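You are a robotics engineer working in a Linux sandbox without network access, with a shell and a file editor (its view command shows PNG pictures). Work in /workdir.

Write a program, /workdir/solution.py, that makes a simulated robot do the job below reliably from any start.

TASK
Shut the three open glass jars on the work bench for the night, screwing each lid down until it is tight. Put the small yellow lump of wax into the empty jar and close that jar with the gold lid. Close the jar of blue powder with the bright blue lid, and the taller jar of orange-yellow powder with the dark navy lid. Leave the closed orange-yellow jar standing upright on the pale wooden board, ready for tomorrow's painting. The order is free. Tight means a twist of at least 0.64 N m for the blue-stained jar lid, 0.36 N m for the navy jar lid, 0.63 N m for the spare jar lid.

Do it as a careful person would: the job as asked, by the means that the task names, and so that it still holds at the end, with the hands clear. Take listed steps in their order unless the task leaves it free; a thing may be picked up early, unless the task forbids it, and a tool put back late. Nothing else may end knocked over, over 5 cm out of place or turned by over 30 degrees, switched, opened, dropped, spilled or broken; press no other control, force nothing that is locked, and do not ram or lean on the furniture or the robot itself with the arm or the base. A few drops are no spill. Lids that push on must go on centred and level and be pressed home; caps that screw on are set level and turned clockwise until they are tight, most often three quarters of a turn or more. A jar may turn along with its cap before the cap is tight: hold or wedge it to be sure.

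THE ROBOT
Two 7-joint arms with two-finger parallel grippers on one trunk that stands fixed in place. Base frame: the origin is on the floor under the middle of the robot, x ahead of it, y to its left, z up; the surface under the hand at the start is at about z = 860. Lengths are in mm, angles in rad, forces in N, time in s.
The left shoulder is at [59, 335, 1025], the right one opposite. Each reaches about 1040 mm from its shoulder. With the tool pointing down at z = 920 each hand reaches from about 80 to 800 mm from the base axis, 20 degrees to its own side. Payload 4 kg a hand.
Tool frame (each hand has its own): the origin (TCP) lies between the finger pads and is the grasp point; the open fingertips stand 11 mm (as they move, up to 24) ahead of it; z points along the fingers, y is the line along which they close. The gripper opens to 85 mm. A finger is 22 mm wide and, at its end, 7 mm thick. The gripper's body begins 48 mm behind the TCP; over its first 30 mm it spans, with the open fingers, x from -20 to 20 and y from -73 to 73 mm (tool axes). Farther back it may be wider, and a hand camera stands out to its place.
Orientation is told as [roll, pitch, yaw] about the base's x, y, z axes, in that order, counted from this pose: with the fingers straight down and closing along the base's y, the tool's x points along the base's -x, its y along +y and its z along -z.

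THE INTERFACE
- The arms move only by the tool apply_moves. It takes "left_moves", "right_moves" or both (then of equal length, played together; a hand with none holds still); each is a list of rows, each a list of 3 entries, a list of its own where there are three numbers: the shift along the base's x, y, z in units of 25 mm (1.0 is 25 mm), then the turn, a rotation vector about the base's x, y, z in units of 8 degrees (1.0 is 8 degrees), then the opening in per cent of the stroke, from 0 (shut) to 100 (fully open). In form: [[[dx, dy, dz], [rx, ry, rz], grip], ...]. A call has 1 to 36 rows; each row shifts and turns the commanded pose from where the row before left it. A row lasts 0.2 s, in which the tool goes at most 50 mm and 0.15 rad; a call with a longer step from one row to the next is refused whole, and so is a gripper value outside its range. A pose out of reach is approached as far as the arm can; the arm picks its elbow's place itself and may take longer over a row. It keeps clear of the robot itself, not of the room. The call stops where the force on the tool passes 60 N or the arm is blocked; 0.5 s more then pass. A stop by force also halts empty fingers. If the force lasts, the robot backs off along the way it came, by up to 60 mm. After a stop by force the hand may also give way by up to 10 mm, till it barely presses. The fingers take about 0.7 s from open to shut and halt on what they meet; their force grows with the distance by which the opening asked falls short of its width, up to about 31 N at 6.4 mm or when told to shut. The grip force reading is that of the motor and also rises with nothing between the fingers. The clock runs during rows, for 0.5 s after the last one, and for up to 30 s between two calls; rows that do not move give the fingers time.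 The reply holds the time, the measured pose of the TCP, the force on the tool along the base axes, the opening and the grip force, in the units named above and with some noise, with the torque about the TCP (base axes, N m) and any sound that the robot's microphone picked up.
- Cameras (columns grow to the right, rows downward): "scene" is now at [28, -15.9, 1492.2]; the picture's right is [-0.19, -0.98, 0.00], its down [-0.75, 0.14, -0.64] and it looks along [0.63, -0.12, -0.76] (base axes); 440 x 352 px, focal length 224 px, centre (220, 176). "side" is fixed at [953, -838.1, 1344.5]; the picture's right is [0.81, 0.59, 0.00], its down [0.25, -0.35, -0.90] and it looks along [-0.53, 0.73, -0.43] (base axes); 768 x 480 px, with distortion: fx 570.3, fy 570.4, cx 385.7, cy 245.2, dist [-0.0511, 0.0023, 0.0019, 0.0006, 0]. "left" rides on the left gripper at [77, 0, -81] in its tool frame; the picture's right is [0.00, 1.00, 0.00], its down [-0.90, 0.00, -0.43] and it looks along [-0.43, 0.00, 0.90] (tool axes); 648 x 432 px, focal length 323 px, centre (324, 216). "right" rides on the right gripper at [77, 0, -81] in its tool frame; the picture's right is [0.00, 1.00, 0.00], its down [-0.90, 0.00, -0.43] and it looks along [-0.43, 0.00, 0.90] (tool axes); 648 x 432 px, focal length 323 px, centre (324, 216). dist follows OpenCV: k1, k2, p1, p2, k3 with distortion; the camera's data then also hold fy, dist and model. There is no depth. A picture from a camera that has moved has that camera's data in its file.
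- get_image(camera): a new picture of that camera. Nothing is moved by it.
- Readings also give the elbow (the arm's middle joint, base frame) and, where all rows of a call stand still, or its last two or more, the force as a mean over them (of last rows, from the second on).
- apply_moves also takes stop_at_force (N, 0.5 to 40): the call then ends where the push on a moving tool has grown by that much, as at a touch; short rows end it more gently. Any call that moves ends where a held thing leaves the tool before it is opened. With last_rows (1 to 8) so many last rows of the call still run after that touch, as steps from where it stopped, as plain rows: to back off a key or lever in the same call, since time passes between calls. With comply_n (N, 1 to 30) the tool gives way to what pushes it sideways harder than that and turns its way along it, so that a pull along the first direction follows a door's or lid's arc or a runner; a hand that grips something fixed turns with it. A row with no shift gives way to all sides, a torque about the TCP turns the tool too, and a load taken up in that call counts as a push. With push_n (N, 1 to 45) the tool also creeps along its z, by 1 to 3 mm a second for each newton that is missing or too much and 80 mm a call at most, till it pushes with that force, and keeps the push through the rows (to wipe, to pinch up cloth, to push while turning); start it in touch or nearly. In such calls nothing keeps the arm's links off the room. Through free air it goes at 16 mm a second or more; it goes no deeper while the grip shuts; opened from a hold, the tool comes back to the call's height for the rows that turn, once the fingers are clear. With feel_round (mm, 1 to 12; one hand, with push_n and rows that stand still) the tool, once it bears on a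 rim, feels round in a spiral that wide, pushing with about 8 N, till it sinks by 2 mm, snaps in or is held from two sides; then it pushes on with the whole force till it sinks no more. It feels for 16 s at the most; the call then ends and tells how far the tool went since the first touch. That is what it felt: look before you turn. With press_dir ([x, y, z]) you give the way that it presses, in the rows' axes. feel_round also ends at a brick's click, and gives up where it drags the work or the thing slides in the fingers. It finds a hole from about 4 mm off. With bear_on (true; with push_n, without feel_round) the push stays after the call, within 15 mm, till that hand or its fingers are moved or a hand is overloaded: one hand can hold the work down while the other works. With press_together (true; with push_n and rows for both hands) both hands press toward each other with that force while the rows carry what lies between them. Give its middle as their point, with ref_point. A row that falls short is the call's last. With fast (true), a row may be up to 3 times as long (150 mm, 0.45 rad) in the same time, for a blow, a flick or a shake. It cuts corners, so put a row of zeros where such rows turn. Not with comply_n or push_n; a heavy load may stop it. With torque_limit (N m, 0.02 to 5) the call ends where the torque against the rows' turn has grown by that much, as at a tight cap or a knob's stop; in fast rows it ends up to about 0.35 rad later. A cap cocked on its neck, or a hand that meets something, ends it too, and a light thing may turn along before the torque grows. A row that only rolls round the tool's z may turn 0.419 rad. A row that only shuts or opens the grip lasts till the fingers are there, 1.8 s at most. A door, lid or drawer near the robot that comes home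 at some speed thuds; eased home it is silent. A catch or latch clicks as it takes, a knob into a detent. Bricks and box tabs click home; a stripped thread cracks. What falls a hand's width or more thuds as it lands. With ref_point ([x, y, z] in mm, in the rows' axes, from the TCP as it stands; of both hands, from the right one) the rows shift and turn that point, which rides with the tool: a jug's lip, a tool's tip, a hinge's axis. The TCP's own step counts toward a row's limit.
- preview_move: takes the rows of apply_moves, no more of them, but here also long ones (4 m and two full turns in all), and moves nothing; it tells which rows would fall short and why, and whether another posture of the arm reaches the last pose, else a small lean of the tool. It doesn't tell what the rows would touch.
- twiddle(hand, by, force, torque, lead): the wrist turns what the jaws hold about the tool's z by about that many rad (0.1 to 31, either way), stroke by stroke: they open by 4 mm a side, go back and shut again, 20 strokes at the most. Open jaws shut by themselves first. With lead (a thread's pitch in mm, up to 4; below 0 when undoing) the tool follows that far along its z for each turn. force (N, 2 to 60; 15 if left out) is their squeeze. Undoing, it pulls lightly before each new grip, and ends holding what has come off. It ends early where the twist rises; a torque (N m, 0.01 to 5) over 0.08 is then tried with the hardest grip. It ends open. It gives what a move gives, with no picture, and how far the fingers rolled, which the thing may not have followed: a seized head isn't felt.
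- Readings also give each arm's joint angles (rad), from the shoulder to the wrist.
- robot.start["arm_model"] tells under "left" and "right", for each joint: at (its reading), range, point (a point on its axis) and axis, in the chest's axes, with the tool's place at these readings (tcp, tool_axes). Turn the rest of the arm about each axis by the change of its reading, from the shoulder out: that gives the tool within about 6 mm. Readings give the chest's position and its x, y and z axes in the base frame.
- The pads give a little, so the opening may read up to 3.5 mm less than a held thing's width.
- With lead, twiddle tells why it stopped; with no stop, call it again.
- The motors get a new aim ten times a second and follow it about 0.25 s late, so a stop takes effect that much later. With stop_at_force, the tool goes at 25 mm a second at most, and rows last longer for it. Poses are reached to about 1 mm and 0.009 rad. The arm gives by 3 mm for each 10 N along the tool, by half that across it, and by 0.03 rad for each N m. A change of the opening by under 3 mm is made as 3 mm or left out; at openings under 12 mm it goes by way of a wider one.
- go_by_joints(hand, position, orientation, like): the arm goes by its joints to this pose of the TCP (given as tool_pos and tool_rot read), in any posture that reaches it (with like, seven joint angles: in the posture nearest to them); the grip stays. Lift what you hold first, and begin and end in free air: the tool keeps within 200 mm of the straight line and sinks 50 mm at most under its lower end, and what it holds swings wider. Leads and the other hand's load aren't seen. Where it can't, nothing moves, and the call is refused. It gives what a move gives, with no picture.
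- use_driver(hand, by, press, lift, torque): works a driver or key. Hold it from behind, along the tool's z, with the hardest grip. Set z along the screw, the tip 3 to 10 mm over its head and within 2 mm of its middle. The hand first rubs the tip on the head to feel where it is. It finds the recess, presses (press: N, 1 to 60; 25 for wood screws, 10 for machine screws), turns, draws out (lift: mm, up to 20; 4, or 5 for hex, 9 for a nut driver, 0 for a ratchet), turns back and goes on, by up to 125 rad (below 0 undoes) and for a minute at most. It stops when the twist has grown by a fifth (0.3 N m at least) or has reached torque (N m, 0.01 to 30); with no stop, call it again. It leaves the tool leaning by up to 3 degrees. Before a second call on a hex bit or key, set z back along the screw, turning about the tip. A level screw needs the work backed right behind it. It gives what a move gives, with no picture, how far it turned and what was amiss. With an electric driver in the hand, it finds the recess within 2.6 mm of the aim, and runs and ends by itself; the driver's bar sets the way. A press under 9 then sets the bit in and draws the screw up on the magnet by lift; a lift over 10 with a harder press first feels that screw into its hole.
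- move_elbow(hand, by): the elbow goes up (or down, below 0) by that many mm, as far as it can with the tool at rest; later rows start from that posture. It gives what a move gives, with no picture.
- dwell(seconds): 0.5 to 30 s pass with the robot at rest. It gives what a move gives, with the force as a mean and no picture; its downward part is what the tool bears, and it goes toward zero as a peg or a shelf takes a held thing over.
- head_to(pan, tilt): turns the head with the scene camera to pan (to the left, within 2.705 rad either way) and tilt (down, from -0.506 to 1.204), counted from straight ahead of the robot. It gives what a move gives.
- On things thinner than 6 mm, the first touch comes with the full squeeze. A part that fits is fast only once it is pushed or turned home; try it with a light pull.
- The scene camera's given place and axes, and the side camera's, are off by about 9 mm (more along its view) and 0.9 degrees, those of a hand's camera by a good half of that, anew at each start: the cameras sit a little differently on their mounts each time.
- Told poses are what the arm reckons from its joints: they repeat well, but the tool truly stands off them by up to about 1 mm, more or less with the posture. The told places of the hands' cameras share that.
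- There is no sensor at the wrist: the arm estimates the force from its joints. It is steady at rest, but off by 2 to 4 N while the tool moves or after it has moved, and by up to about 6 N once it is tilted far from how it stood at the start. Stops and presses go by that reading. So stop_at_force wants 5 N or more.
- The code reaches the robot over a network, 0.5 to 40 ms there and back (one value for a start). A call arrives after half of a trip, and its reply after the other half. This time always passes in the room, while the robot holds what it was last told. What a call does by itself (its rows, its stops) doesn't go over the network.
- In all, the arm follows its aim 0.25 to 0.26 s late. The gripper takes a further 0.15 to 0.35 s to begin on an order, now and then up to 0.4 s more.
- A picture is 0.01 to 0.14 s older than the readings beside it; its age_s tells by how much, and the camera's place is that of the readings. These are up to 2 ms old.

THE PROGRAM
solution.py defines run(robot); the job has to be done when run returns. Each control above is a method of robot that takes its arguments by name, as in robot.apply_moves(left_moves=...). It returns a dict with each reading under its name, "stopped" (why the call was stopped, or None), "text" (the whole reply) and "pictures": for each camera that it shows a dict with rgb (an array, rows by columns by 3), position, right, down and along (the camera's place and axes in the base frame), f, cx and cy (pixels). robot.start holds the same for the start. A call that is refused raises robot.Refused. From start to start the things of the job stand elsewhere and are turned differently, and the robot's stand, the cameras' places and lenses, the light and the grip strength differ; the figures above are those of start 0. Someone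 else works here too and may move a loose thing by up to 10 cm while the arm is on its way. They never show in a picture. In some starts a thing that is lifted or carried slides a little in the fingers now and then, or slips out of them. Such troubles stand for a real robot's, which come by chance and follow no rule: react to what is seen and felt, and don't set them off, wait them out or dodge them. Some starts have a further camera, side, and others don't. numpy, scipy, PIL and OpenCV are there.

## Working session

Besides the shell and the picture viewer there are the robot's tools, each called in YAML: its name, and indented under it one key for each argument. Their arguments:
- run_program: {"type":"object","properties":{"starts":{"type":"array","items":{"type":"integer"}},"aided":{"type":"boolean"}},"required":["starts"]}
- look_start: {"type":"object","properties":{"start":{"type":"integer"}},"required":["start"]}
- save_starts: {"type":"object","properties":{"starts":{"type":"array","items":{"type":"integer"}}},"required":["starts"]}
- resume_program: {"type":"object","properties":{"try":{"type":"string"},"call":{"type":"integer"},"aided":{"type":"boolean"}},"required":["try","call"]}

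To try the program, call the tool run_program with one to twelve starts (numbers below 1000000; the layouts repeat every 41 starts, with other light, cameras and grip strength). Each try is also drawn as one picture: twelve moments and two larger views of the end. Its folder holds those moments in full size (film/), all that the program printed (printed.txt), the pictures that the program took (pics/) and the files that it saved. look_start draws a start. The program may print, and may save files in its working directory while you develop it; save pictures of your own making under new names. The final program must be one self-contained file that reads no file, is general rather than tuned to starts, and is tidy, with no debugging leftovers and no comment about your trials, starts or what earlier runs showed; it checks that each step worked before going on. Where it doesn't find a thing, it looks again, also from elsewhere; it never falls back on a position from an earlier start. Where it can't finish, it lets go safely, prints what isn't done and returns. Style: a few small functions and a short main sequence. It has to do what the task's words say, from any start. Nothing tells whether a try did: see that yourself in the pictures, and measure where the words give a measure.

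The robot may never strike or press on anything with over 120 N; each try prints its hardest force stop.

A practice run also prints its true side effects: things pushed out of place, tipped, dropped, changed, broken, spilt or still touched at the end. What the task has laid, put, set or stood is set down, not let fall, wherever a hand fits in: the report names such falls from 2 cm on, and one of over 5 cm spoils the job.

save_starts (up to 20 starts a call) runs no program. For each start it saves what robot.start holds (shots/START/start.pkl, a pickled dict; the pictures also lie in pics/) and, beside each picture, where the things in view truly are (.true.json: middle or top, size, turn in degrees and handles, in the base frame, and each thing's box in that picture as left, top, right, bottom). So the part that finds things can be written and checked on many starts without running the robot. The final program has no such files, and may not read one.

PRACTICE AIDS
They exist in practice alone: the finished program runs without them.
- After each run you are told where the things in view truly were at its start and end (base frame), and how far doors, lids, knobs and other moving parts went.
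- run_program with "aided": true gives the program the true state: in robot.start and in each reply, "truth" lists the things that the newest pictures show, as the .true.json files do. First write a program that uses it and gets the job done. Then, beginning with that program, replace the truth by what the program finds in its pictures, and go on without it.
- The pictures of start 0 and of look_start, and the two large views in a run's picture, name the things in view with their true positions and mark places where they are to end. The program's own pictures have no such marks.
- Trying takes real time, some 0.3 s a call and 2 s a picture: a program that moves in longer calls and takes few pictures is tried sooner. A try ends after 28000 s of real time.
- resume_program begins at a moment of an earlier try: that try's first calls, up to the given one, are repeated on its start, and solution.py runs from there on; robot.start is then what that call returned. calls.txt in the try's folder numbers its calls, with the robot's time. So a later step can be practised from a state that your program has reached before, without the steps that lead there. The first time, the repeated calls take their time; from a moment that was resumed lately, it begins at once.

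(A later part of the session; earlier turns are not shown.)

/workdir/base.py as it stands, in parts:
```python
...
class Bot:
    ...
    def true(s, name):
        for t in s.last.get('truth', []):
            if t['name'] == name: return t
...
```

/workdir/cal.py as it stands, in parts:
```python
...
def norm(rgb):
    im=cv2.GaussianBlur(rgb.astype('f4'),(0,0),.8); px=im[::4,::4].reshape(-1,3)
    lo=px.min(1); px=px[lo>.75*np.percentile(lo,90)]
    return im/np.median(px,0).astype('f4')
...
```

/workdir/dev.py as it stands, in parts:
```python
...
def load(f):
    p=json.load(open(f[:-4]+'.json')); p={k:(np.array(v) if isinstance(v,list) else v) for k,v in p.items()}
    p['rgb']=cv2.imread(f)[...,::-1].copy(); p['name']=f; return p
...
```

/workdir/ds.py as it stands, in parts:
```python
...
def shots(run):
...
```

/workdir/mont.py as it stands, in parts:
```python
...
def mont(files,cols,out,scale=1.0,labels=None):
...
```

```bash
cd /workdir && ls runs | tail -12 && cut -c1-200 runs/019_start16/log.txt | sed -n 15,140p
```

```text
014_start328
014_start41
014_start82
015_start164
015_start82
016_start164
017_start164
018_start164
019_start0
019_start13
019_start16
019_start7
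  89.0 r go_by 0 [430.1, -120.5, 1170.6] [85.0, 45.0] gap 85.3 F [1.2, -0.5, -1.8] q [-0.0, 0.1, -0.0, 1.6, -0.8, 1.4, 1.7] 
  99.7 r go_by 0 [400.3, -199.9, 1109.4] [-70.0, 15.0] gap 85.3 F [0.5, -1.5, -0.8] q [0.6, 0.1, 0.0, 1.5, 0.3, 1.5, -1.8] 
 107.7 r go_by 0 [370.0, -399.9, 1200.1] [10.0, 28.0] gap 85.3 F [0.9, 0.5, -0.1] q [-0.5, -0.3, 0.0, 1.7, -0.3, 1.3, 0.7] 
 112.8 r go_by 0 [588.4, -319.1, 1069.7] [40.0, 30.0] gap 85.3 F [1.1, -0.4, -0.1] q [-0.2, 0.3, -0.0, 1.6, -0.5, 1.0, 1.1] 
 113.8 r apply 2 [597.4, -311.0, 1016.2] [40.0, 30.0] gap 85.3 F [2.1, -0.3, 0.2] q [-0.2, 0.3, -0.0, 1.7, -0.5, 0.8, 1.2] 
 117.4 r apply 15 [609.2, -302.2, 944.9] [40.0, 30.0] gap 85.3 F [1.2, -0.3, -1.7] q [-0.2, 0.5, -0.1, 1.8, -0.6, 0.7, 1.3] 
 119.5 r apply 3 [609.1, -301.7, 946.3] [40.0, 30.0] gap 66.8 F [1.6, 2.6, 2.8] q [-0.2, 0.5, -0.1, 1.8, -0.6, 0.6, 1.3] 
 120.7 r apply 3 [609.0, -302.1, 1000.8] [40.0, 30.0] gap 66.8 F [2.7, 0.3, -4.6] q [-0.2, 0.4, -0.1, 1.7, -0.5, 0.8, 1.2] 
 120.7    ~ ochre pigment jar [611.0, -300.0, 918.0] -> [611.0, -301.0, 972.0] 23.0 0
 122.2 r apply 4 [619.9, -227.9, 1000.7] [40.0, 30.0] gap 66.8 F [1.4, 0.2, -4.5] q [-0.0, 0.4, -0.1, 1.7, -0.5, 0.7, 1.0] 
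 122.2    ~ ochre pigment jar [611.0, -301.0, 972.0] -> [622.0, -226.0, 972.0] 23.0 1
 126.8 r apply 20 [677.5, 188.2, 1000.9] [40.0, 30.0] gap 66.8 F [0.8, -0.2, -4.6] q [0.8, 0.9, 0.2, 0.7, -0.2, 1.0, 0.1] 
 126.8    ~ ochre pigment jar [622.0, -226.0, 972.0] -> [680.0, 189.0, 972.0] 23.0 0
 127.7 r apply 2 [677.8, 187.9, 965.5] [40.0, 30.0] gap 66.8 F [2.4, -0.2, -3.5] q [0.8, 0.9, 0.2, 0.8, -0.2, 0.9, 0.1] 
 127.7    ~ ochre pigment jar [680.0, 189.0, 972.0] -> [680.0, 189.0, 937.0] 23.0 1
 130.3 r apply 10 [678.2, 187.8, 946.8] [40.0, 30.0] gap 66.8 F [1.3, 0.4, -1.5] q [0.8, 1.0, 0.2, 0.8, -0.2, 0.9, 0.1] stopped in row 10 (right hand): the force on the tool changed by as much as was 
 130.3    ~ ochre pigment jar [680.0, 189.0, 937.0] -> [680.0, 189.0, 918.0] 23.0 1
 131.9 r apply 3 [678.2, 187.8, 946.8] [40.0, 30.0] gap 85.3 F [1.4, -0.4, -0.6] q [0.8, 1.0, 0.2, 0.8, -0.2, 0.9, 0.1] 
 133.4 r apply 5 [657.9, 170.4, 1069.1] [40.0, 30.0] gap 85.3 F [1.8, -0.7, -2.1] q [0.7, 0.8, 0.2, 0.6, -0.2, 1.2, 0.1] 
 140.0 r go_by 0 [668.8, 107.1, 1070.2] [83.0, 77.0] gap 85.3 F [2.6, -1.0, -2.1] q [0.2, 0.9, -0.1, 1.3, -1.5, 1.1, 2.1] 
 141.2 r apply 3 [674.8, 144.2, 1008.3] [83.0, 77.0] gap 85.3 F [3.7, 0.0, -1.4] q [0.3, 1.0, -0.1, 1.2, -1.6, 1.1, 2.2] 
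 145.1 r apply 17 [679.1, 184.6, 937.4] [83.0, 77.0] gap 85.3 F [3.4, -1.4, -1.6] q [0.3, 1.1, -0.1, 1.2, -1.7, 1.0, 2.3] 
 146.9 r apply 3 [679.1, 184.4, 938.7] [82.0, 77.0] gap 66.4 F [2.7, -1.1, -0.3] q [0.3, 1.1, -0.1, 1.2, -1.7, 1.0, 2.3] 
 156.3 l go_by 0 [439.5, -50.4, 1070.3] [90.0, -0.0] gap 85.3 F [1.0, 2.8, 1.0] q [0.8, 0.6, 0.0, 1.0, -0.0, 1.6, -2.3] 
 157.9 l apply 5 [440.6, -49.3, 949.0] [90.0, 0.0] gap 85.3 F [0.1, 2.3, 1.1] q [0.8, 0.6, 0.0, 1.3, -0.0, 1.2, -2.3] 
 161.3 l apply 14 [440.2, -50.7, 878.7] [90.0, -0.0] gap 85.3 F [0.8, 0.4, 0.0] q [0.8, 0.7, 0.0, 1.4, -0.0, 1.0, -2.3] 
 162.1 l apply 1 [440.3, -49.7, 880.1] [90.0, -0.0] gap 85.3 F [0.4, 0.3, -0.1] q [0.8, 0.7, 0.0, 1.4, -0.0, 1.0, -2.3] 
 164.1 l apply 3 [440.1, -49.8, 880.0] [90.0, -0.0] gap 62.4 F [0.5, 0.3, -0.1] q [0.8, 0.7, 0.0, 1.4, -0.0, 1.0, -2.3] 
 166.2 l apply 7 [440.6, -50.0, 1016.1] [90.0, 0.0] gap 62.4 F [0.2, 2.3, -1.0] q [0.8, 0.6, 0.0, 1.2, -0.0, 1.4, -2.3] 
 166.2    ~ navy jar lid [440.0, -50.0, 865.0] -> [441.0, -50.0, 1001.0] -90.0 0
 169.6 l apply 14 [573.6, 224.1, 1015.3] [84.0, 0.0] gap 62.4 F [-0.3, 0.9, -1.1] q [0.2, 0.5, 0.1, 1.2, -0.0, 1.4, -1.6] 
 169.6    ~ navy jar lid [441.0, -50.0, 1001.0] -> [574.0, 224.0, 1000.0] -96.0 0
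 171.5 l apply 6 [679.4, 189.9, 1016.3] [83.0, -0.0] gap 62.4 F [-1.0, 1.8, -0.4] q [0.2, 0.9, 0.1, 0.6, -0.1, 1.7, -1.6] 
 171.5    ~ navy jar lid [574.0, 224.0, 1000.0] -> [679.0, 189.0, 1001.0] -97.0 1
 172.3 l apply 1 [679.9, 188.1, 1012.1] [82.0, 0.0] gap 62.4 F [-0.2, 1.6, -0.7] q [0.3, 0.9, 0.1, 0.6, -0.1, 1.6, -1.6] 
 172.3    ~ navy jar lid [679.0, 189.0, 1001.0] -> [680.0, 188.0, 997.0] -98.0 0
 173.0 l apply 1 [679.8, 190.1, 998.5] [83.0, -0.0] gap 62.4 F [0.3, 0.4, -0.2] q [0.2, 0.9, 0.1, 0.7, -0.1, 1.6, -1.6] 
 173.0    ~ navy jar lid [680.0, 188.0, 997.0] -> [680.0, 190.0, 984.0] -97.0 1
 173.0 lid [680. 190. 979.] 1
 175.7 l apply 9 [680.1, 189.7, 991.3] [83.0, -0.0] gap 62.4 F [1.2, 0.3, -1.7] q [0.2, 0.9, 0.1, 0.7, -0.1, 1.6, -1.6] stopped in row 9 (left hand): the force on the tool changed by as much as was as
 175.7    ~ navy jar lid [680.0, 190.0, 984.0] -> [680.0, 189.0, 976.0] -97.0 0
 175.7 lid [680. 189. 971.] 0
 178.3 l apply 10 [680.2, 189.5, 989.7] [37.0, -0.0] gap 62.4 F [0.2, 2.3, 4.9] q [0.2, 0.9, -0.0, 0.7, 0.0, 1.6, -0.9] 
 180.4 l apply 3 [680.2, 189.5, 989.7] [37.0, -0.0] gap 76.4 F [0.6, 1.5, 0.7] q [0.2, 0.9, -0.0, 0.7, 0.0, 1.6, -0.9] 
 184.2 l apply 16 [680.1, 189.2, 981.1] [128.0, -0.0] gap 76.4 F [0.8, 0.9, 0.6] q [0.3, 0.9, 0.3, 0.7, -0.2, 1.6, -2.4] 
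 184.9 l apply 1 [680.3, 189.4, 982.1] [128.0, -0.0] gap 76.4 F [0.2, 0.2, 0.6] q [0.3, 0.9, 0.3, 0.7, -0.2, 1.6, -2.4] 
 186.6 l apply 3 [680.3, 189.8, 982.7] [128.0, -0.0] gap 63.6 F [-1.1, 0.0, 0.0] q [0.3, 0.9, 0.3, 0.7, -0.2, 1.6, -2.4] 
 188.0 l apply 4 [680.4, 189.8, 982.3] [117.0, -0.0] gap 63.6 F [0.5, 1.0, -0.8] q [0.3, 0.9, 0.2, 0.7, -0.2, 1.6, -2.2] 
 188.0 tw 0.11 63.6 (176.0, 22.0, [680.0, 189.0, 974.0], 0, [680.0, 189.0, 918.0])
 189.3 l apply 4 [680.1, 189.8, 981.9] [108.0, -0.0] gap 63.6 F [0.5, 1.6, -0.7] q [0.3, 0.9, 0.2, 0.7, -0.2, 1.6, -2.0] 
 189.3 tw 0.12 63.6 (184.0, 22.0, [680.0, 189.0, 974.0], 0, [680.0, 189.0, 918.0])
 190.7 l apply 4 [680.1, 189.8, 981.8] [105.0, -0.0] gap 63.6 F [0.7, 1.5, -0.8] q [0.3, 0.9, 0.2, 0.7, -0.1, 1.6, -2.0] 
 190.7 tw 0.17 63.6 (188.0, 22.0, [680.0, 189.0, 974.0], 0, [680.0, 189.0, 918.0])
 192.8 l apply 4 [680.2, 189.8, 981.7] [102.0, -0.0] gap 63.6 F [0.2, 1.3, 0.0] q [0.3, 0.9, 0.2, 0.7, -0.1, 1.6, -1.9] 
 192.8 tw 0.17 63.6 (191.0, 22.0, [680.0, 189.0, 974.0], 0, [680.0, 189.0, 918.0])
 194.1 l apply 4 [680.4, 189.9, 982.0] [98.0, -0.0] gap 63.6 F [1.2, 0.0, -2.2] q [0.3, 0.9, 0.2, 0.7, -0.1, 1.6, -1.9] 
 194.1 tw 0.36 63.6 (195.0, 22.0, [681.0, 189.0, 974.0], 0, [680.0, 189.0, 918.0])
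 195.4 l apply 4 [680.3, 189.8, 981.9] [95.0, -0.0] gap 63.6 F [1.4, 1.1, -1.9] q [0.3, 0.9, 0.2, 0.7, -0.1, 1.6, -1.8] 
 195.4 tw 0.19 63.6 (196.0, 21.0, [681.0, 189.0, 974.0], 0, [681.0, 189.0, 918.0])
 196.8 l apply 4 [680.4, 189.9, 981.8] [91.0, -0.0] gap 63.6 F [-0.8, 1.4, -1.5] q [0.3, 0.9, 0.1, 0.7, -0.1, 1.6, -1.8] 
 196.8 tw 0.22 63.6 (200.0, 21.0, [681.0, 189.0, 974.0], 0, [681.0, 189.0, 918.0])
 198.1 l apply 4 [680.3, 190.1, 981.6] [88.0, -0.0] gap 63.6 F [1.2, 2.6, -2.6] q [0.3, 0.9, 0.1, 0.7, -0.1, 1.6, -1.7] 
 198.1 tw 0.3 63.6 (203.0, 21.0, [680.0, 190.0, 974.0], 0, [680.0, 190.0, 918.0])
 199.4 l apply 4 [680.5, 190.1, 981.9] [85.0, -0.0] gap 63.6 F [3.1, 0.4, -3.0] q [0.3, 0.9, 0.1, 0.7, -0.1, 1.6, -1.7] 
 199.4 tw 0.24 63.6 (207.0, 21.0, [680.0, 189.0, 974.0], 0, [680.0, 189.0, 918.0])
 200.8 l apply 4 [680.6, 190.1, 981.9] [82.0, -0.0] gap 63.6 F [1.4, 1.3, -2.6] q [0.3, 0.9, 0.1, 0.7, -0.1, 1.6, -1.6] 
 200.8 tw 0.54 63.6 (209.0, 21.0, [680.0, 189.0, 974.0], 0, [681.0, 189.0, 919.0])
 202.1 l apply 4 [680.3, 190.0, 981.6] [78.0, -0.0] gap 63.6 F [2.2, 0.9, -1.2] q [0.3, 0.9, 0.1, 0.7, -0.1, 1.6, -1.6] 
 202.1 tw 0.52 63.6 (210.0, 21.0, [680.0, 190.0, 973.0], 0, [680.0, 190.0, 918.0])
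 203.5 l apply 4 [681.0, 190.0, 981.9] [75.0, -0.0] gap 63.1 F [2.4, 0.4, -1.1] q [0.2, 0.9, 0.1, 0.7, -0.1, 1.6, -1.5] 
 203.5 tw 0.38 63.1 (209.0, 21.0, [681.0, 189.0, 973.0], 0, [680.0, 189.0, 918.0])
 204.8 l apply 4 [680.4, 189.5, 982.3] [71.0, -0.0] gap 62.9 F [-2.1, 0.5, -0.3] q [0.2, 0.9, 0.1, 0.7, -0.1, 1.6, -1.4] 
 204.8 tw 0.54 62.9 (209.0, 21.0, [681.0, 190.0, 973.0], 0, [680.0, 190.0, 918.0])
 207.3 l apply 3 [679.9, 189.7, 982.3] [70.0, 0.0] gap 85.3 F [0.7, 1.1, 0.9] q [0.2, 0.9, 0.1, 0.7, -0.1, 1.6, -1.4] 
 208.2 l apply 2 [680.0, 190.0, 1022.3] [70.0, 0.0] gap 85.3 F [-0.5, 0.6, -1.7] q [0.2, 0.9, 0.1, 0.6, -0.1, 1.7, -1.4] 
 208.2 lid [680. 189. 968.] 0
 209.3 l apply 2 [680.4, 189.4, 1069.3] [70.0, 0.0] gap 85.3 F [-0.2, 0.9, 0.1] q [0.2, 0.9, 0.1, 0.3, -0.1, 1.9, -1.4] 
 216.2 l go_by 0 [370.2, 399.8, 1200.1] [-10.0, 28.0] gap 85.3 F [0.2, 1.7, 0.9] q [-0.5, -0.3, 0.0, 1.7, -0.3, 1.3, 0.7] 
 217.4 r apply 3 [679.4, 184.3, 938.6] [82.0, 77.0] gap 66.4 F [1.9, -2.0, -2.4] q [0.3, 1.1, -0.1, 1.2, -1.7, 1.0, 2.3] stopped in row 3 (right hand): the force on the tool changed by as much as was 
 219.0 r apply 3 [679.4, 184.2, 938.6] [82.0, 77.0] gap 85.3 F [1.9, -1.8, -2.8] q [0.3, 1.1, -0.1, 1.2, -1.7, 1.0, 2.3] 
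 220.7 r apply 6 [668.0, 106.0, 1069.3] [82.0, 77.0] gap 85.3 F [2.6, -0.2, -3.0] q [0.2, 0.9, -0.1, 1.3, -1.5, 1.1, 2.1] 
 227.4 r go_by 0 [311.5, -312.3, 1109.8] [5.0, 40.0] gap 85.3 F [2.9, 0.0, 0.9] q [0.1, -0.7, 0.0, 2.3, 0.0, 0.8, 0.0] 
 232.4 r go_by 0 [660.4, 167.2, 1069.3] [50.0, 30.0] gap 85.3 F [1.6, -0.8, -1.2] q [0.6, 0.8, -0.0, 0.6, -0.1, 1.2, 0.2] 
 233.5 r apply 2 [669.3, 174.6, 1016.1] [50.0, 30.0] gap 85.3 F [1.2, -0.5, -1.8] q [0.6, 0.9, -0.0, 0.7, -0.1, 1.0, 0.2] 
 237.1 r apply 15 [678.1, 186.3, 945.3] [50.0, 30.0] gap 85.3 F [0.6, 0.3, 0.3] q [0.6, 1.0, -0.0, 0.8, -0.1, 0.9, 0.3] 
 238.9 r apply 3 [678.0, 187.0, 946.0] [50.0, 30.0] gap 65.7 F [0.3, 0.0, 0.8] q [0.6, 1.0, -0.0, 0.8, -0.1, 0.9, 0.3] 
 240.9 r apply 6 [678.5, 186.6, 1063.1] [50.0, 30.0] gap 65.7 F [1.0, 0.5, -4.4] q [0.6, 1.0, -0.0, 0.4, -0.1, 1.3, 0.2] 
 240.9    ~ ochre pigment jar [681.0, 189.0, 918.0] -> [681.0, 189.0, 1035.0] 22.0 0
 240.9    ~ navy jar lid [681.0, 189.0, 973.0] -> [681.0, 189.0, 1091.0] 173.0 0
 244.0 r apply 13 [592.2, -82.1, 1063.5] [50.0, 30.0] gap 65.7 F [1.5, -0.4, -4.4] q [0.2, 0.4, -0.2, 1.5, -0.3, 0.9, 0.7] 
 244.0    ~ ochre pigment jar [681.0, 189.0, 1035.0] -> [595.0, -79.0, 1036.0] 22.0 0
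 244.0    ~ navy jar lid [681.0, 189.0, 1091.0] -> [595.0, -80.0, 1091.0] 173.0 0
 247.2 r apply 13 [419.7, -306.0, 1063.8] [50.0, 30.0] gap 65.7 F [2.3, -0.9, -4.4] q [-0.3, -0.0, 0.0, 2.0, -0.6, 1.1, 1.5] 
 247.2    ~ ochre pigment jar [595.0, -79.0, 1036.0] -> [422.0, -303.0, 1036.0] 22.0 0
 247.2    ~ navy jar lid [595.0, -80.0, 1091.0] -> [422.0, -304.0, 1092.0] 173.0 0
 248.5 r apply 4 [418.0, -305.5, 983.2] [50.0, 30.0] gap 65.7 F [2.0, -0.2, -3.3] q [-0.3, 0.1, 0.0, 2.2, -0.7, 0.8, 1.7] 
 248.5    ~ ochre pigment jar [422.0, -303.0, 1036.0] -> [420.0, -303.0, 956.0] 22.0 0
 248.5    ~ navy jar lid [422.0, -304.0, 1092.0] -> [420.0, -303.0, 1011.0] 172.0 0
 250.9 r apply 16 [418.9, -305.1, 963.7] [50.0, 30.0] gap 65.7 F [1.1, -0.8, -4.4] q [-0.3, 0.1, 0.0, 2.2, -0.7, 0.8, 1.7] stopped in row 10 (right hand): the force on the tool changed by as much as w
 250.9    ~ ochre pigment jar [420.0, -303.0, 956.0] -> [421.0, -302.0, 936.0] 22.0 0
 250.9    ~ navy jar lid [420.0, -303.0, 1011.0] -> [421.0, -302.0, 991.0] 172.0 0
 252.7 r apply 3 [418.9, -305.1, 963.7] [50.0, 30.0] gap 85.3 F [0.9, -0.8, -1.1] q [-0.3, 0.1, 0.0, 2.2, -0.7, 0.8, 1.7] 
 254.0 r apply 4 [404.0, -322.5, 1069.6] [50.0, 30.0] gap 85.3 F [2.2, -0.6, -1.2] q [-0.4, -0.1, 0.1, 2.0, -0.5, 1.1, 1.5] 
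 257.6 r go_by 0 [369.5, -399.7, 1200.0] [10.0, 28.0] gap 85.3 F [2.8, -0.5, 0.5] q [-0.5, -0.3, 0.0, 1.7, -0.3, 1.3, 0.7] 
 261.5 l go_by 0 [295.4, 82.8, 1069.9] [-80.0, 0.0] gap 85.3 F [1.3, 0.5, 1.1] q [0.8, 0.1, -0.1, 1.7, 0.0, 1.4, 0.6] 
 262.7 l apply 3 [294.8, 83.2, 991.9] [-80.0, -0.0] gap 85.3 F [-0.6, 1.4, 1.5] q [0.7, 0.1, -0.1, 1.9, 0.0, 1.1, 0.6] 
 266.1 l apply 14 [294.9, 83.3, 921.7] [-80.0, -0.0] gap 85.3 F [1.3, 1.5, 1.3] q [0.7, 0.2, -0.1, 2.0, 0.0, 0.9, 0.6] 
 267.8 l apply 3 [294.6, 83.5, 922.0] [-80.0, 0.0] gap 65.9 F [1.4, 2.3, 1.3] q [0.7, 0.2, -0.1, 2.0, 0.0, 0.9, 0.6] 
 269.1 l apply 3 [294.4, 83.6, 977.0] [-80.0, 0.0] gap 65.9 F [-0.5, 0.7, -2.1] q [0.7, 0.2, -0.1, 1.9, 0.0, 1.1, 0.6] 
 269.1    ~ spare jar [295.0, 83.0, 903.0] -> [294.0, 83.0, 958.0] -160.0 0
 271.5 l apply 9 [447.6, 202.7, 976.9] [-80.0, 0.0] gap 65.9 F [0.0, 2.2, -0.7] q [0.4, 0.3, 0.1, 1.7, -0.0, 1.1, 1.1] 
 271.5    ~ spare jar [294.0, 83.0, 958.0] -> [448.0, 202.0, 958.0] -160.0 0
 274.0 l apply 9 [640.2, 229.2, 976.8] [-80.0, 0.0] gap 65.9 F [-0.1, 1.1, -2.4] q [0.2, 0.7, 0.1, 1.0, -0.1, 1.4, 1.3] 
 274.0    ~ spare jar [448.0, 202.0, 958.0] -> [640.0, 229.0, 958.0] -161.0 0
 275.0 l apply 2 [640.2, 230.5, 941.9] [-80.0, 0.0] gap 65.9 F [0.2, 1.4, -0.4] q [0.2, 0.7, 0.1, 1.1, -0.1, 1.3, 1.3] 
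 275.0    ~ spare jar [640.0, 229.0, 958.0] -> [640.0, 230.0, 923.0] -161.0 0
 277.5 l apply 10 [640.5, 230.2, 921.8] [-80.0, 0.0] gap 65.9 F [0.2, 2.4, 1.7] q [0.2, 0.8, 0.1, 1.1, -0.1, 1.3, 1.3] stopped in row 10 (left hand): the force on the tool changed by as much as was as
 277.5    ~ spare jar [640.0, 230.0, 923.0] -> [641.0, 230.0, 903.0] -161.0 0
 279.2 l apply 3 [640.6, 230.2, 921.9] [-80.0, 0.0] gap 85.3 F [0.2, 2.3, 1.6] q [0.2, 0.8, 0.1, 1.1, -0.1, 1.3, 1.3] 
 280.9 l apply 5 [639.8, 230.3, 1070.1] [-80.0, 0.0] gap 85.3 F [0.6, 2.3, -0.4] q [0.2, 0.7, 0.1, 0.7, -0.1, 1.7, 1.3] 
 284.1 l go_by 0 [300.8, -3.4, 1070.0] [-80.0, 0.0] gap 85.3 F [0.0, 2.6, 1.0] q [0.9, 0.2, -0.0, 1.5, 0.0, 1.4, 0.4] 
 285.5 l apply 4 [300.5, -2.6, 957.6] [-80.0, -0.0] gap 85.3 F [0.1, 1.0, 0.1] q [0.9, 0.3, -0.1, 1.8, 0.0, 1.1, 0.4] 
 287.7 l apply 3 [301.3, -2.5, 957.8] [-80.0, -0.0] gap 28.4 F [-0.4, 0.7, -1.1] q [0.9, 0.3, -0.1, 1.8, 0.0, 1.1, 0.4] 
 291.1 l apply 14 [301.2, -2.8, 887.7] [-80.0, -0.0] gap 28.4 F [-0.6, 1.8, 1.5] q [0.9, 0.4, -0.0, 1.9, 0.0, 0.8, 0.4] 
 292.8 l apply 7 [301.1, -2.4, 883.5] [-80.0, -0.0] gap 28.4 F [-0.1, 2.4, 2.0] q [0.9, 0.4, -0.0, 1.9, 0.0, 0.8, 0.4] stopped in row 6 (left hand): the force on the tool changed by as much as was ask
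 293.5 l apply 1 [301.1, -2.7, 884.8] [-80.0, -0.0] gap 28.4 F [0.7, 1.4, 0.1] q [0.9, 0.4, -0.0, 1.9, 0.0, 0.8, 0.4] 
```

```bash
cd /workdir && cat mont.py; ls runs/019_start16 runs/019_start16/pics | head -90; cat runs/019_start16/printed.txt | head -30
```

```text
import sys,cv2,numpy as np
def mont(files,cols,out,scale=1.0,labels=None):
    ims=[cv2.imread(f) if isinstance(f,str) else f for f in files]
    h=max(i.shape[0] for i in ims); w=max(i.shape[1] for i in ims)
    rows=(len(ims)+cols-1)//cols
    M=np.zeros((rows*h,cols*w,3),np.uint8)
    for k,i in enumerate(ims):
        i=i.copy()
        if labels: cv2.putText(i,str(labels[k]),(4,18),0,0.6,(0,0,255),2)
        M[k//cols*h:k//cols*h+i.shape[0],k%cols*w:k%cols*w+i.shape[1]]=i
    if scale!=1: M=cv2.resize(M,None,fx=scale,fy=scale,interpolation=cv2.INTER_AREA if scale<1 else cv2.INTER_CUBIC)
    cv2.imwrite(out,M)
if __name__=='__main__':
    mont(sys.argv[4:],int(sys.argv[2]),sys.argv[1],float(sys.argv[3]),[f.split('/')[-1][:-4] if len(set(x.split('/')[-1] for x in sys.argv[4:]))>1 else f.split('/')[-3] for f in sys.argv[4:]])
runs/019_start16:
calls.txt
film
film.png
log.txt
pics
printed.txt
shots.pkl
solution.py

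runs/019_start16/pics:
000_left.json
000_left.png
000_right.json
000_right.png
000_scene.json
000_scene.png
000_side.json
000_side.png
005_left.json
005_left.png
007_left.json
007_left.png
010_left.json
010_left.png
013_left.json
013_left.png
015_left.json
015_left.png
018_left.json
018_left.png
021_left.json
021_left.png
025_right.json
025_right.png
028_right.json
028_right.png
030_right.json
030_right.png
033_right.json
033_right.png
035_right.json
035_right.png
038_right.json
038_right.png
041_right.json
041_right.png
045_right.json
045_right.png
048_right.json
048_right.png
060_right.json
060_right.png
063_right.json
063_right.png
065_right.json
065_right.png
070_left.json
070_left.png
072_left.json
072_left.png
076_right.json
076_right.png
083_right.json
083_right.png
086_right.json
086_right.png
110_right.json
110_right.png
118_right.json
118_right.png
121_right.json
121_right.png
123_right.json
123_right.png
134_right.json
134_right.png
138_left.json
138_left.png
140_left.json
140_left.png
151_left.json
151_left.png
153_left.json
153_left.png
155_left.json
155_left.png
168_left.json
168_left.png
178_left.json
```

```bash
cd /workdir && cat > m1.py <<'E'
from ds import *
F=[];Lb=[]
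for r in ['runs/019_start16','runs/019_start0']:
    for s in shots(r):
        if s['tag'].startswith(('rim','lid')): F.append(s['file']); Lb.append(s['tag'])
mont(F[:12],4,'v/m.png',0.7,Lb)
E
python m1.py
```

```text
(no output)
```

View /workdir/v/m.png

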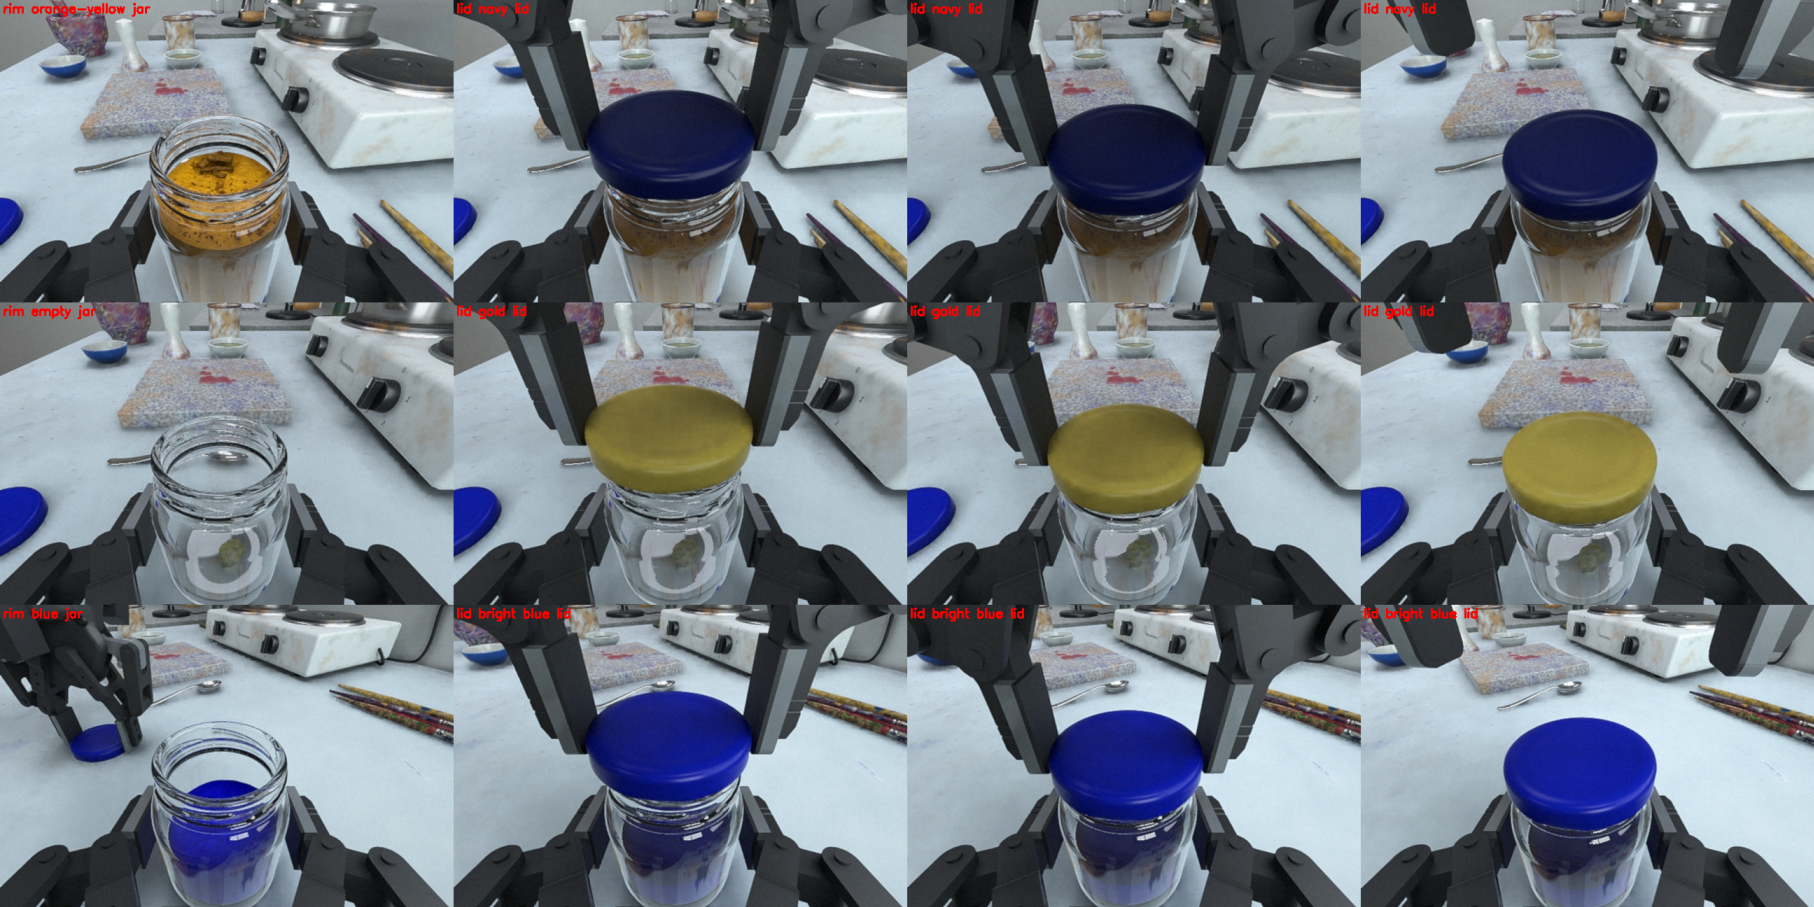

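```bash
cd /workdir && for s in 0 7 13; do echo == $s; cat runs/019_start$s/printed.txt; grep -n "short\|reach" runs/019_start$s/log.txt | cut -c1-330 | head -4; done; python - <<'E'
import json,glob,numpy as np
R={}
for k in range(30):
    T={}
    for f in glob.glob(f'shots/{k}/pics/*.true.json')+glob.glob(f'shots/{k}/*.true.json'):
        d=json.load(open(f)); d=d if isinstance(d,list) else d.get('things',d)
        for t in d: T[t['name']]=t
    for n in ['navy jar lid','blue-stained jar lid','spare jar lid','wax lump','blue pigment jar','spare jar','ochre pigment jar','birch painting panel']:
        if n in T: R.setdefault(n,[]).append(T[n]['centre'][:2])
for n,p in R.items():
    p=np.array(p); print(n,len(p),p.min(0),p.max(0),'L',np.sort(np.linalg.norm(p-[60,333],axis=1))[[0,1,-3,-2,-1]].round(),'R',np.sort(np.linalg.norm(p-[60,-333],axis=1))[[0,1,-3,-2,-1]].round())
E
```

```text
== 0
put_wax_in: there is no room to take the wax
put_wax_in: there is no room to take the wax
== 7
put_wax_in: there is no room to take the wax
put_wax_in: there is no room to take the wax
close: the left hand did not get through (out of reach)
close: the left hand did not get through (out of reach)
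== 13
put_wax_in: there is no room to take the wax
put_wax_in: there is no room to take the wax
navy jar lid 30 [340. -50.] [540.  50.] L [398. 398. 584. 584. 584.] R [469. 474. 614. 614. 614.]
blue-stained jar lid 29 [380. 250.] [580. 350.] L [320. 320. 520. 521. 521.] R [719. 719. 858. 858. 858.]
spare jar lid 30 [280. 200.] [480. 300.] L [222. 222. 428. 428. 428.] R [622. 622. 760. 760. 760.]
wax lump 30 [ 257. -364.] [612. 133.] L [343. 413. 786. 840. 846.] R [208. 236. 629. 674. 681.]
blue pigment jar 30 [530.  75.] [993. 387.] L [524. 536. 825. 852. 937.] R [ 622.  744. 1027. 1054. 1096.]
spare jar 30 [295.   1.] [771. 344.] L [268. 304. 712. 719. 760.] R [443. 471. 814. 828. 889.]
ochre pigment jar 30 [ 539. -300.] [894. 246.] L [535. 566. 945. 968. 983.] R [491. 552. 852. 852. 864.]
birch painting panel 30 [ 402. -490.] [ 866. -236.] L [ 731.  789.  980. 1052. 1097.] R [348. 362. 771. 806. 806.]
```

```bash
cd /workdir && tail -42 runs/019_start7/log.txt | cut -c1-260; ls runs | grep -E "008|013"
```

```text
 239.5    ~ ochre pigment jar [754.0, -299.0, 956.0] -> [755.0, -299.0, 936.0] -114.0 0
 239.5    ~ navy jar lid [754.0, -299.0, 1012.0] -> [755.0, -299.0, 991.0] 179.0 0
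 241.2 r apply 3 [753.8, -300.5, 963.1] [40.0, 30.0] gap 84.6 F [-0.3, -0.4, 0.7] q [-0.3, 0.8, -0.3, 1.2, -0.2, 0.9, 0.9] 
 242.6 r apply 4 [735.2, -315.3, 1070.3] [40.0, 30.0] gap 84.6 F [-0.1, -1.0, 0.5] q [-0.3, 0.7, -0.3, 1.0, -0.2, 1.1, 0.8] 
 246.2 r go_by 0 [369.5, -399.7, 1200.0] [10.0, 28.0] gap 84.6 F [2.0, 1.1, 0.2] q [-0.5, -0.3, 0.0, 1.7, -0.3, 1.3, 0.7] 
 248.6 l go_by 0 [424.3, 343.6, 1070.0] [-70.0, 0.0] gap 85.0 F [1.1, -0.9, -0.2] q [-0.1, 0.1, -0.0, 1.6, 0.0, 1.4, 1.3] 
 249.8 l apply 3 [423.6, 344.1, 992.1] [-70.0, -0.0] gap 85.0 F [0.5, -2.1, 0.4] q [-0.1, 0.2, -0.0, 1.8, 0.0, 1.1, 1.3] 
 253.3 l apply 15 [423.9, 344.5, 921.3] [-70.0, 0.0] gap 85.0 F [-0.5, -1.8, 0.7] q [-0.1, 0.3, -0.0, 2.0, 0.0, 0.9, 1.3] 
 255.1 l apply 3 [423.7, 344.4, 921.2] [-70.0, 0.0] gap 66.3 F [-0.8, -1.7, 0.9] q [-0.1, 0.3, -0.0, 2.0, 0.0, 0.9, 1.3] 
 256.3 l apply 3 [423.6, 344.6, 976.9] [-70.0, 0.0] gap 66.3 F [0.7, -1.1, -0.5] q [-0.1, 0.2, -0.0, 1.9, 0.0, 1.1, 1.3] 
 256.3    ~ spare jar [424.0, 344.0, 903.0] -> [424.0, 344.0, 959.0] 26.0 0
 259.2 l apply 11 [472.4, 127.6, 977.1] [-70.0, 0.0] gap 66.3 F [1.3, -1.7, -1.6] q [0.4, 0.4, -0.1, 1.6, 0.1, 1.2, 0.7] 
 259.2    ~ spare jar [424.0, 344.0, 959.0] -> [473.0, 127.0, 959.0] 26.0 0
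 260.1 l apply 2 [479.3, 89.8, 977.0] [-70.0, -0.0] gap 66.3 F [1.5, -1.1, -3.0] q [0.4, 0.5, -0.1, 1.5, 0.1, 1.2, 0.7] 
 260.1    ~ spare jar [473.0, 127.0, 959.0] -> [480.0, 89.0, 959.0] 26.0 0
 261.0 l apply 2 [480.3, 89.8, 942.1] [-70.0, 0.0] gap 66.3 F [1.8, -1.2, -1.8] q [0.4, 0.5, -0.1, 1.5, 0.1, 1.1, 0.6] 
 261.0    ~ spare jar [480.0, 89.0, 959.0] -> [481.0, 90.0, 924.0] 26.0 0
 263.4 l apply 10 [480.1, 90.4, 921.2] [-70.0, 0.0] gap 66.3 F [0.4, -1.0, 2.3] q [0.4, 0.5, -0.1, 1.6, 0.1, 1.0, 0.6] stopped in row 9 (left hand): the force on the tool changed by as much as was asked; the c
 263.4    ~ spare jar [481.0, 90.0, 924.0] -> [481.0, 90.0, 903.0] 26.0 0
 264.9 l apply 3 [480.1, 90.4, 921.2] [-70.0, 0.0] gap 85.0 F [0.4, -1.1, 2.1] q [0.4, 0.5, -0.1, 1.6, 0.1, 1.0, 0.6] 
 266.5 l apply 5 [480.4, 90.6, 1070.6] [-70.0, 0.0] gap 85.0 F [-0.4, -1.0, 0.3] q [0.4, 0.4, -0.1, 1.2, 0.1, 1.5, 0.7] 
 272.9 l go_by 0 [930.4, 219.7, 1070.9] [20.0, 54.0] gap 85.0 F [2.7, -1.9, 1.1] q [0.3, 1.0, 0.0, 0.6, 0.6, 0.8, -0.9] 
 274.3 l apply 4 [962.9, 232.7, 980.7] [20.0, 54.0] gap 85.0 F [1.4, -1.5, 3.0] q [0.3, 1.1, 0.1, 0.6, 0.7, 0.7, -1.0] 
 278.0 l apply 15 [990.2, 241.9, 910.9] [20.0, 54.0] gap 85.0 F [2.7, -2.2, 2.5] q [0.3, 1.3, 0.1, 0.4, 0.6, 0.7, -1.0] 
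 279.8 l apply 3 [989.8, 241.7, 911.6] [20.0, 54.0] gap 66.3 F [1.5, -1.2, 3.0] q [0.3, 1.3, 0.1, 0.4, 0.6, 0.7, -1.0] 
 280.8 l apply 2 [990.5, 241.3, 943.8] [20.0, 54.0] gap 66.3 F [2.0, -2.8, 2.9] q [0.3, 1.3, 0.1, 0.4, 0.6, 0.8, -0.9] 
 280.8    ~ blue pigment jar [993.0, 243.0, 903.0] -> [993.0, 243.0, 935.0] 2.0 0
 283.8 l apply 14 [990.4, 242.0, 911.5] [20.0, 54.0] gap 66.3 F [1.6, -0.5, 4.0] q [0.3, 1.3, 0.1, 0.4, 0.6, 0.7, -1.0] stopped in row 12 (left hand): the force on the tool changed by as much as was asked; the 
 283.8    ~ blue pigment jar [993.0, 243.0, 935.0] -> [993.0, 244.0, 903.0] 2.0 0
 285.4 l apply 3 [990.4, 241.9, 911.4] [20.0, 54.0] gap 85.0 F [1.7, -1.6, 3.5] q [0.3, 1.3, 0.1, 0.4, 0.6, 0.7, -1.0] 
 287.3 l apply 6 [930.3, 219.8, 1069.5] [20.0, 54.0] gap 85.0 F [2.6, -2.1, 2.7] q [0.3, 1.0, 0.1, 0.6, 0.6, 0.8, -0.9] 
 288.7 l go_by 0 [931.1, 220.2, 1069.6] [20.0, 54.0] gap 85.0 F [3.8, -0.4, 1.8] q [0.3, 1.0, 0.0, 0.6, 0.7, 0.9, -0.9] 
 290.1 l apply 4 [962.9, 233.1, 982.5] [20.0, 54.0] gap 85.0 F [0.3, -2.4, 1.9] q [0.3, 1.1, 0.1, 0.6, 0.7, 0.7, -1.0] 
 293.9 l apply 16 [990.7, 242.8, 909.6] [20.0, 54.0] gap 85.0 F [1.6, -1.5, 1.7] q [0.3, 1.3, 0.1, 0.4, 0.7, 0.7, -1.0] 
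 296.0 l apply 3 [990.4, 242.7, 909.4] [20.0, 54.0] gap 66.7 F [3.0, -3.2, 2.4] q [0.3, 1.3, 0.1, 0.4, 0.7, 0.7, -1.0] 
 297.4 l apply 3 [990.6, 244.1, 958.3] [20.0, 53.0] gap 66.3 F [2.9, -0.8, 0.0] q [0.2, 1.3, 0.0, 0.3, 0.6, 0.8, -0.8] 
 297.4    ~ blue pigment jar [993.0, 245.0, 903.0] -> [992.0, 246.0, 952.0] 1.0 1
 301.7 l apply 19 [990.6, 242.6, 909.7] [20.0, 54.0] gap 66.3 F [1.9, -2.1, -0.2] q [0.3, 1.3, 0.1, 0.4, 0.6, 0.7, -1.0] 
 301.7    ~ blue pigment jar [992.0, 246.0, 952.0] -> [993.0, 244.0, 903.0] 1.0 0
 303.3 l apply 3 [990.7, 242.6, 909.2] [20.0, 54.0] gap 84.6 F [2.1, -2.2, 2.7] q [0.3, 1.3, 0.1, 0.4, 0.6, 0.7, -1.0] 
 305.1 l apply 6 [930.4, 220.8, 1069.1] [20.0, 54.0] gap 84.6 F [0.2, -2.9, 2.2] q [0.3, 1.0, 0.0, 0.6, 0.7, 0.8, -0.9] 
 310.5 l go_by 0 [370.1, 400.1, 1199.6] [-10.0, 28.0] gap 84.6 F [1.4, -2.2, 0.7] q [-0.5, -0.3, 0.0, 1.7, -0.3, 1.3, 0.7] 
008_start21
008_start4
008_start5
008_start7
013_start1
013_start13
013_start16
013_start2
013_start27
013_start3
013_start6
013_start8
```

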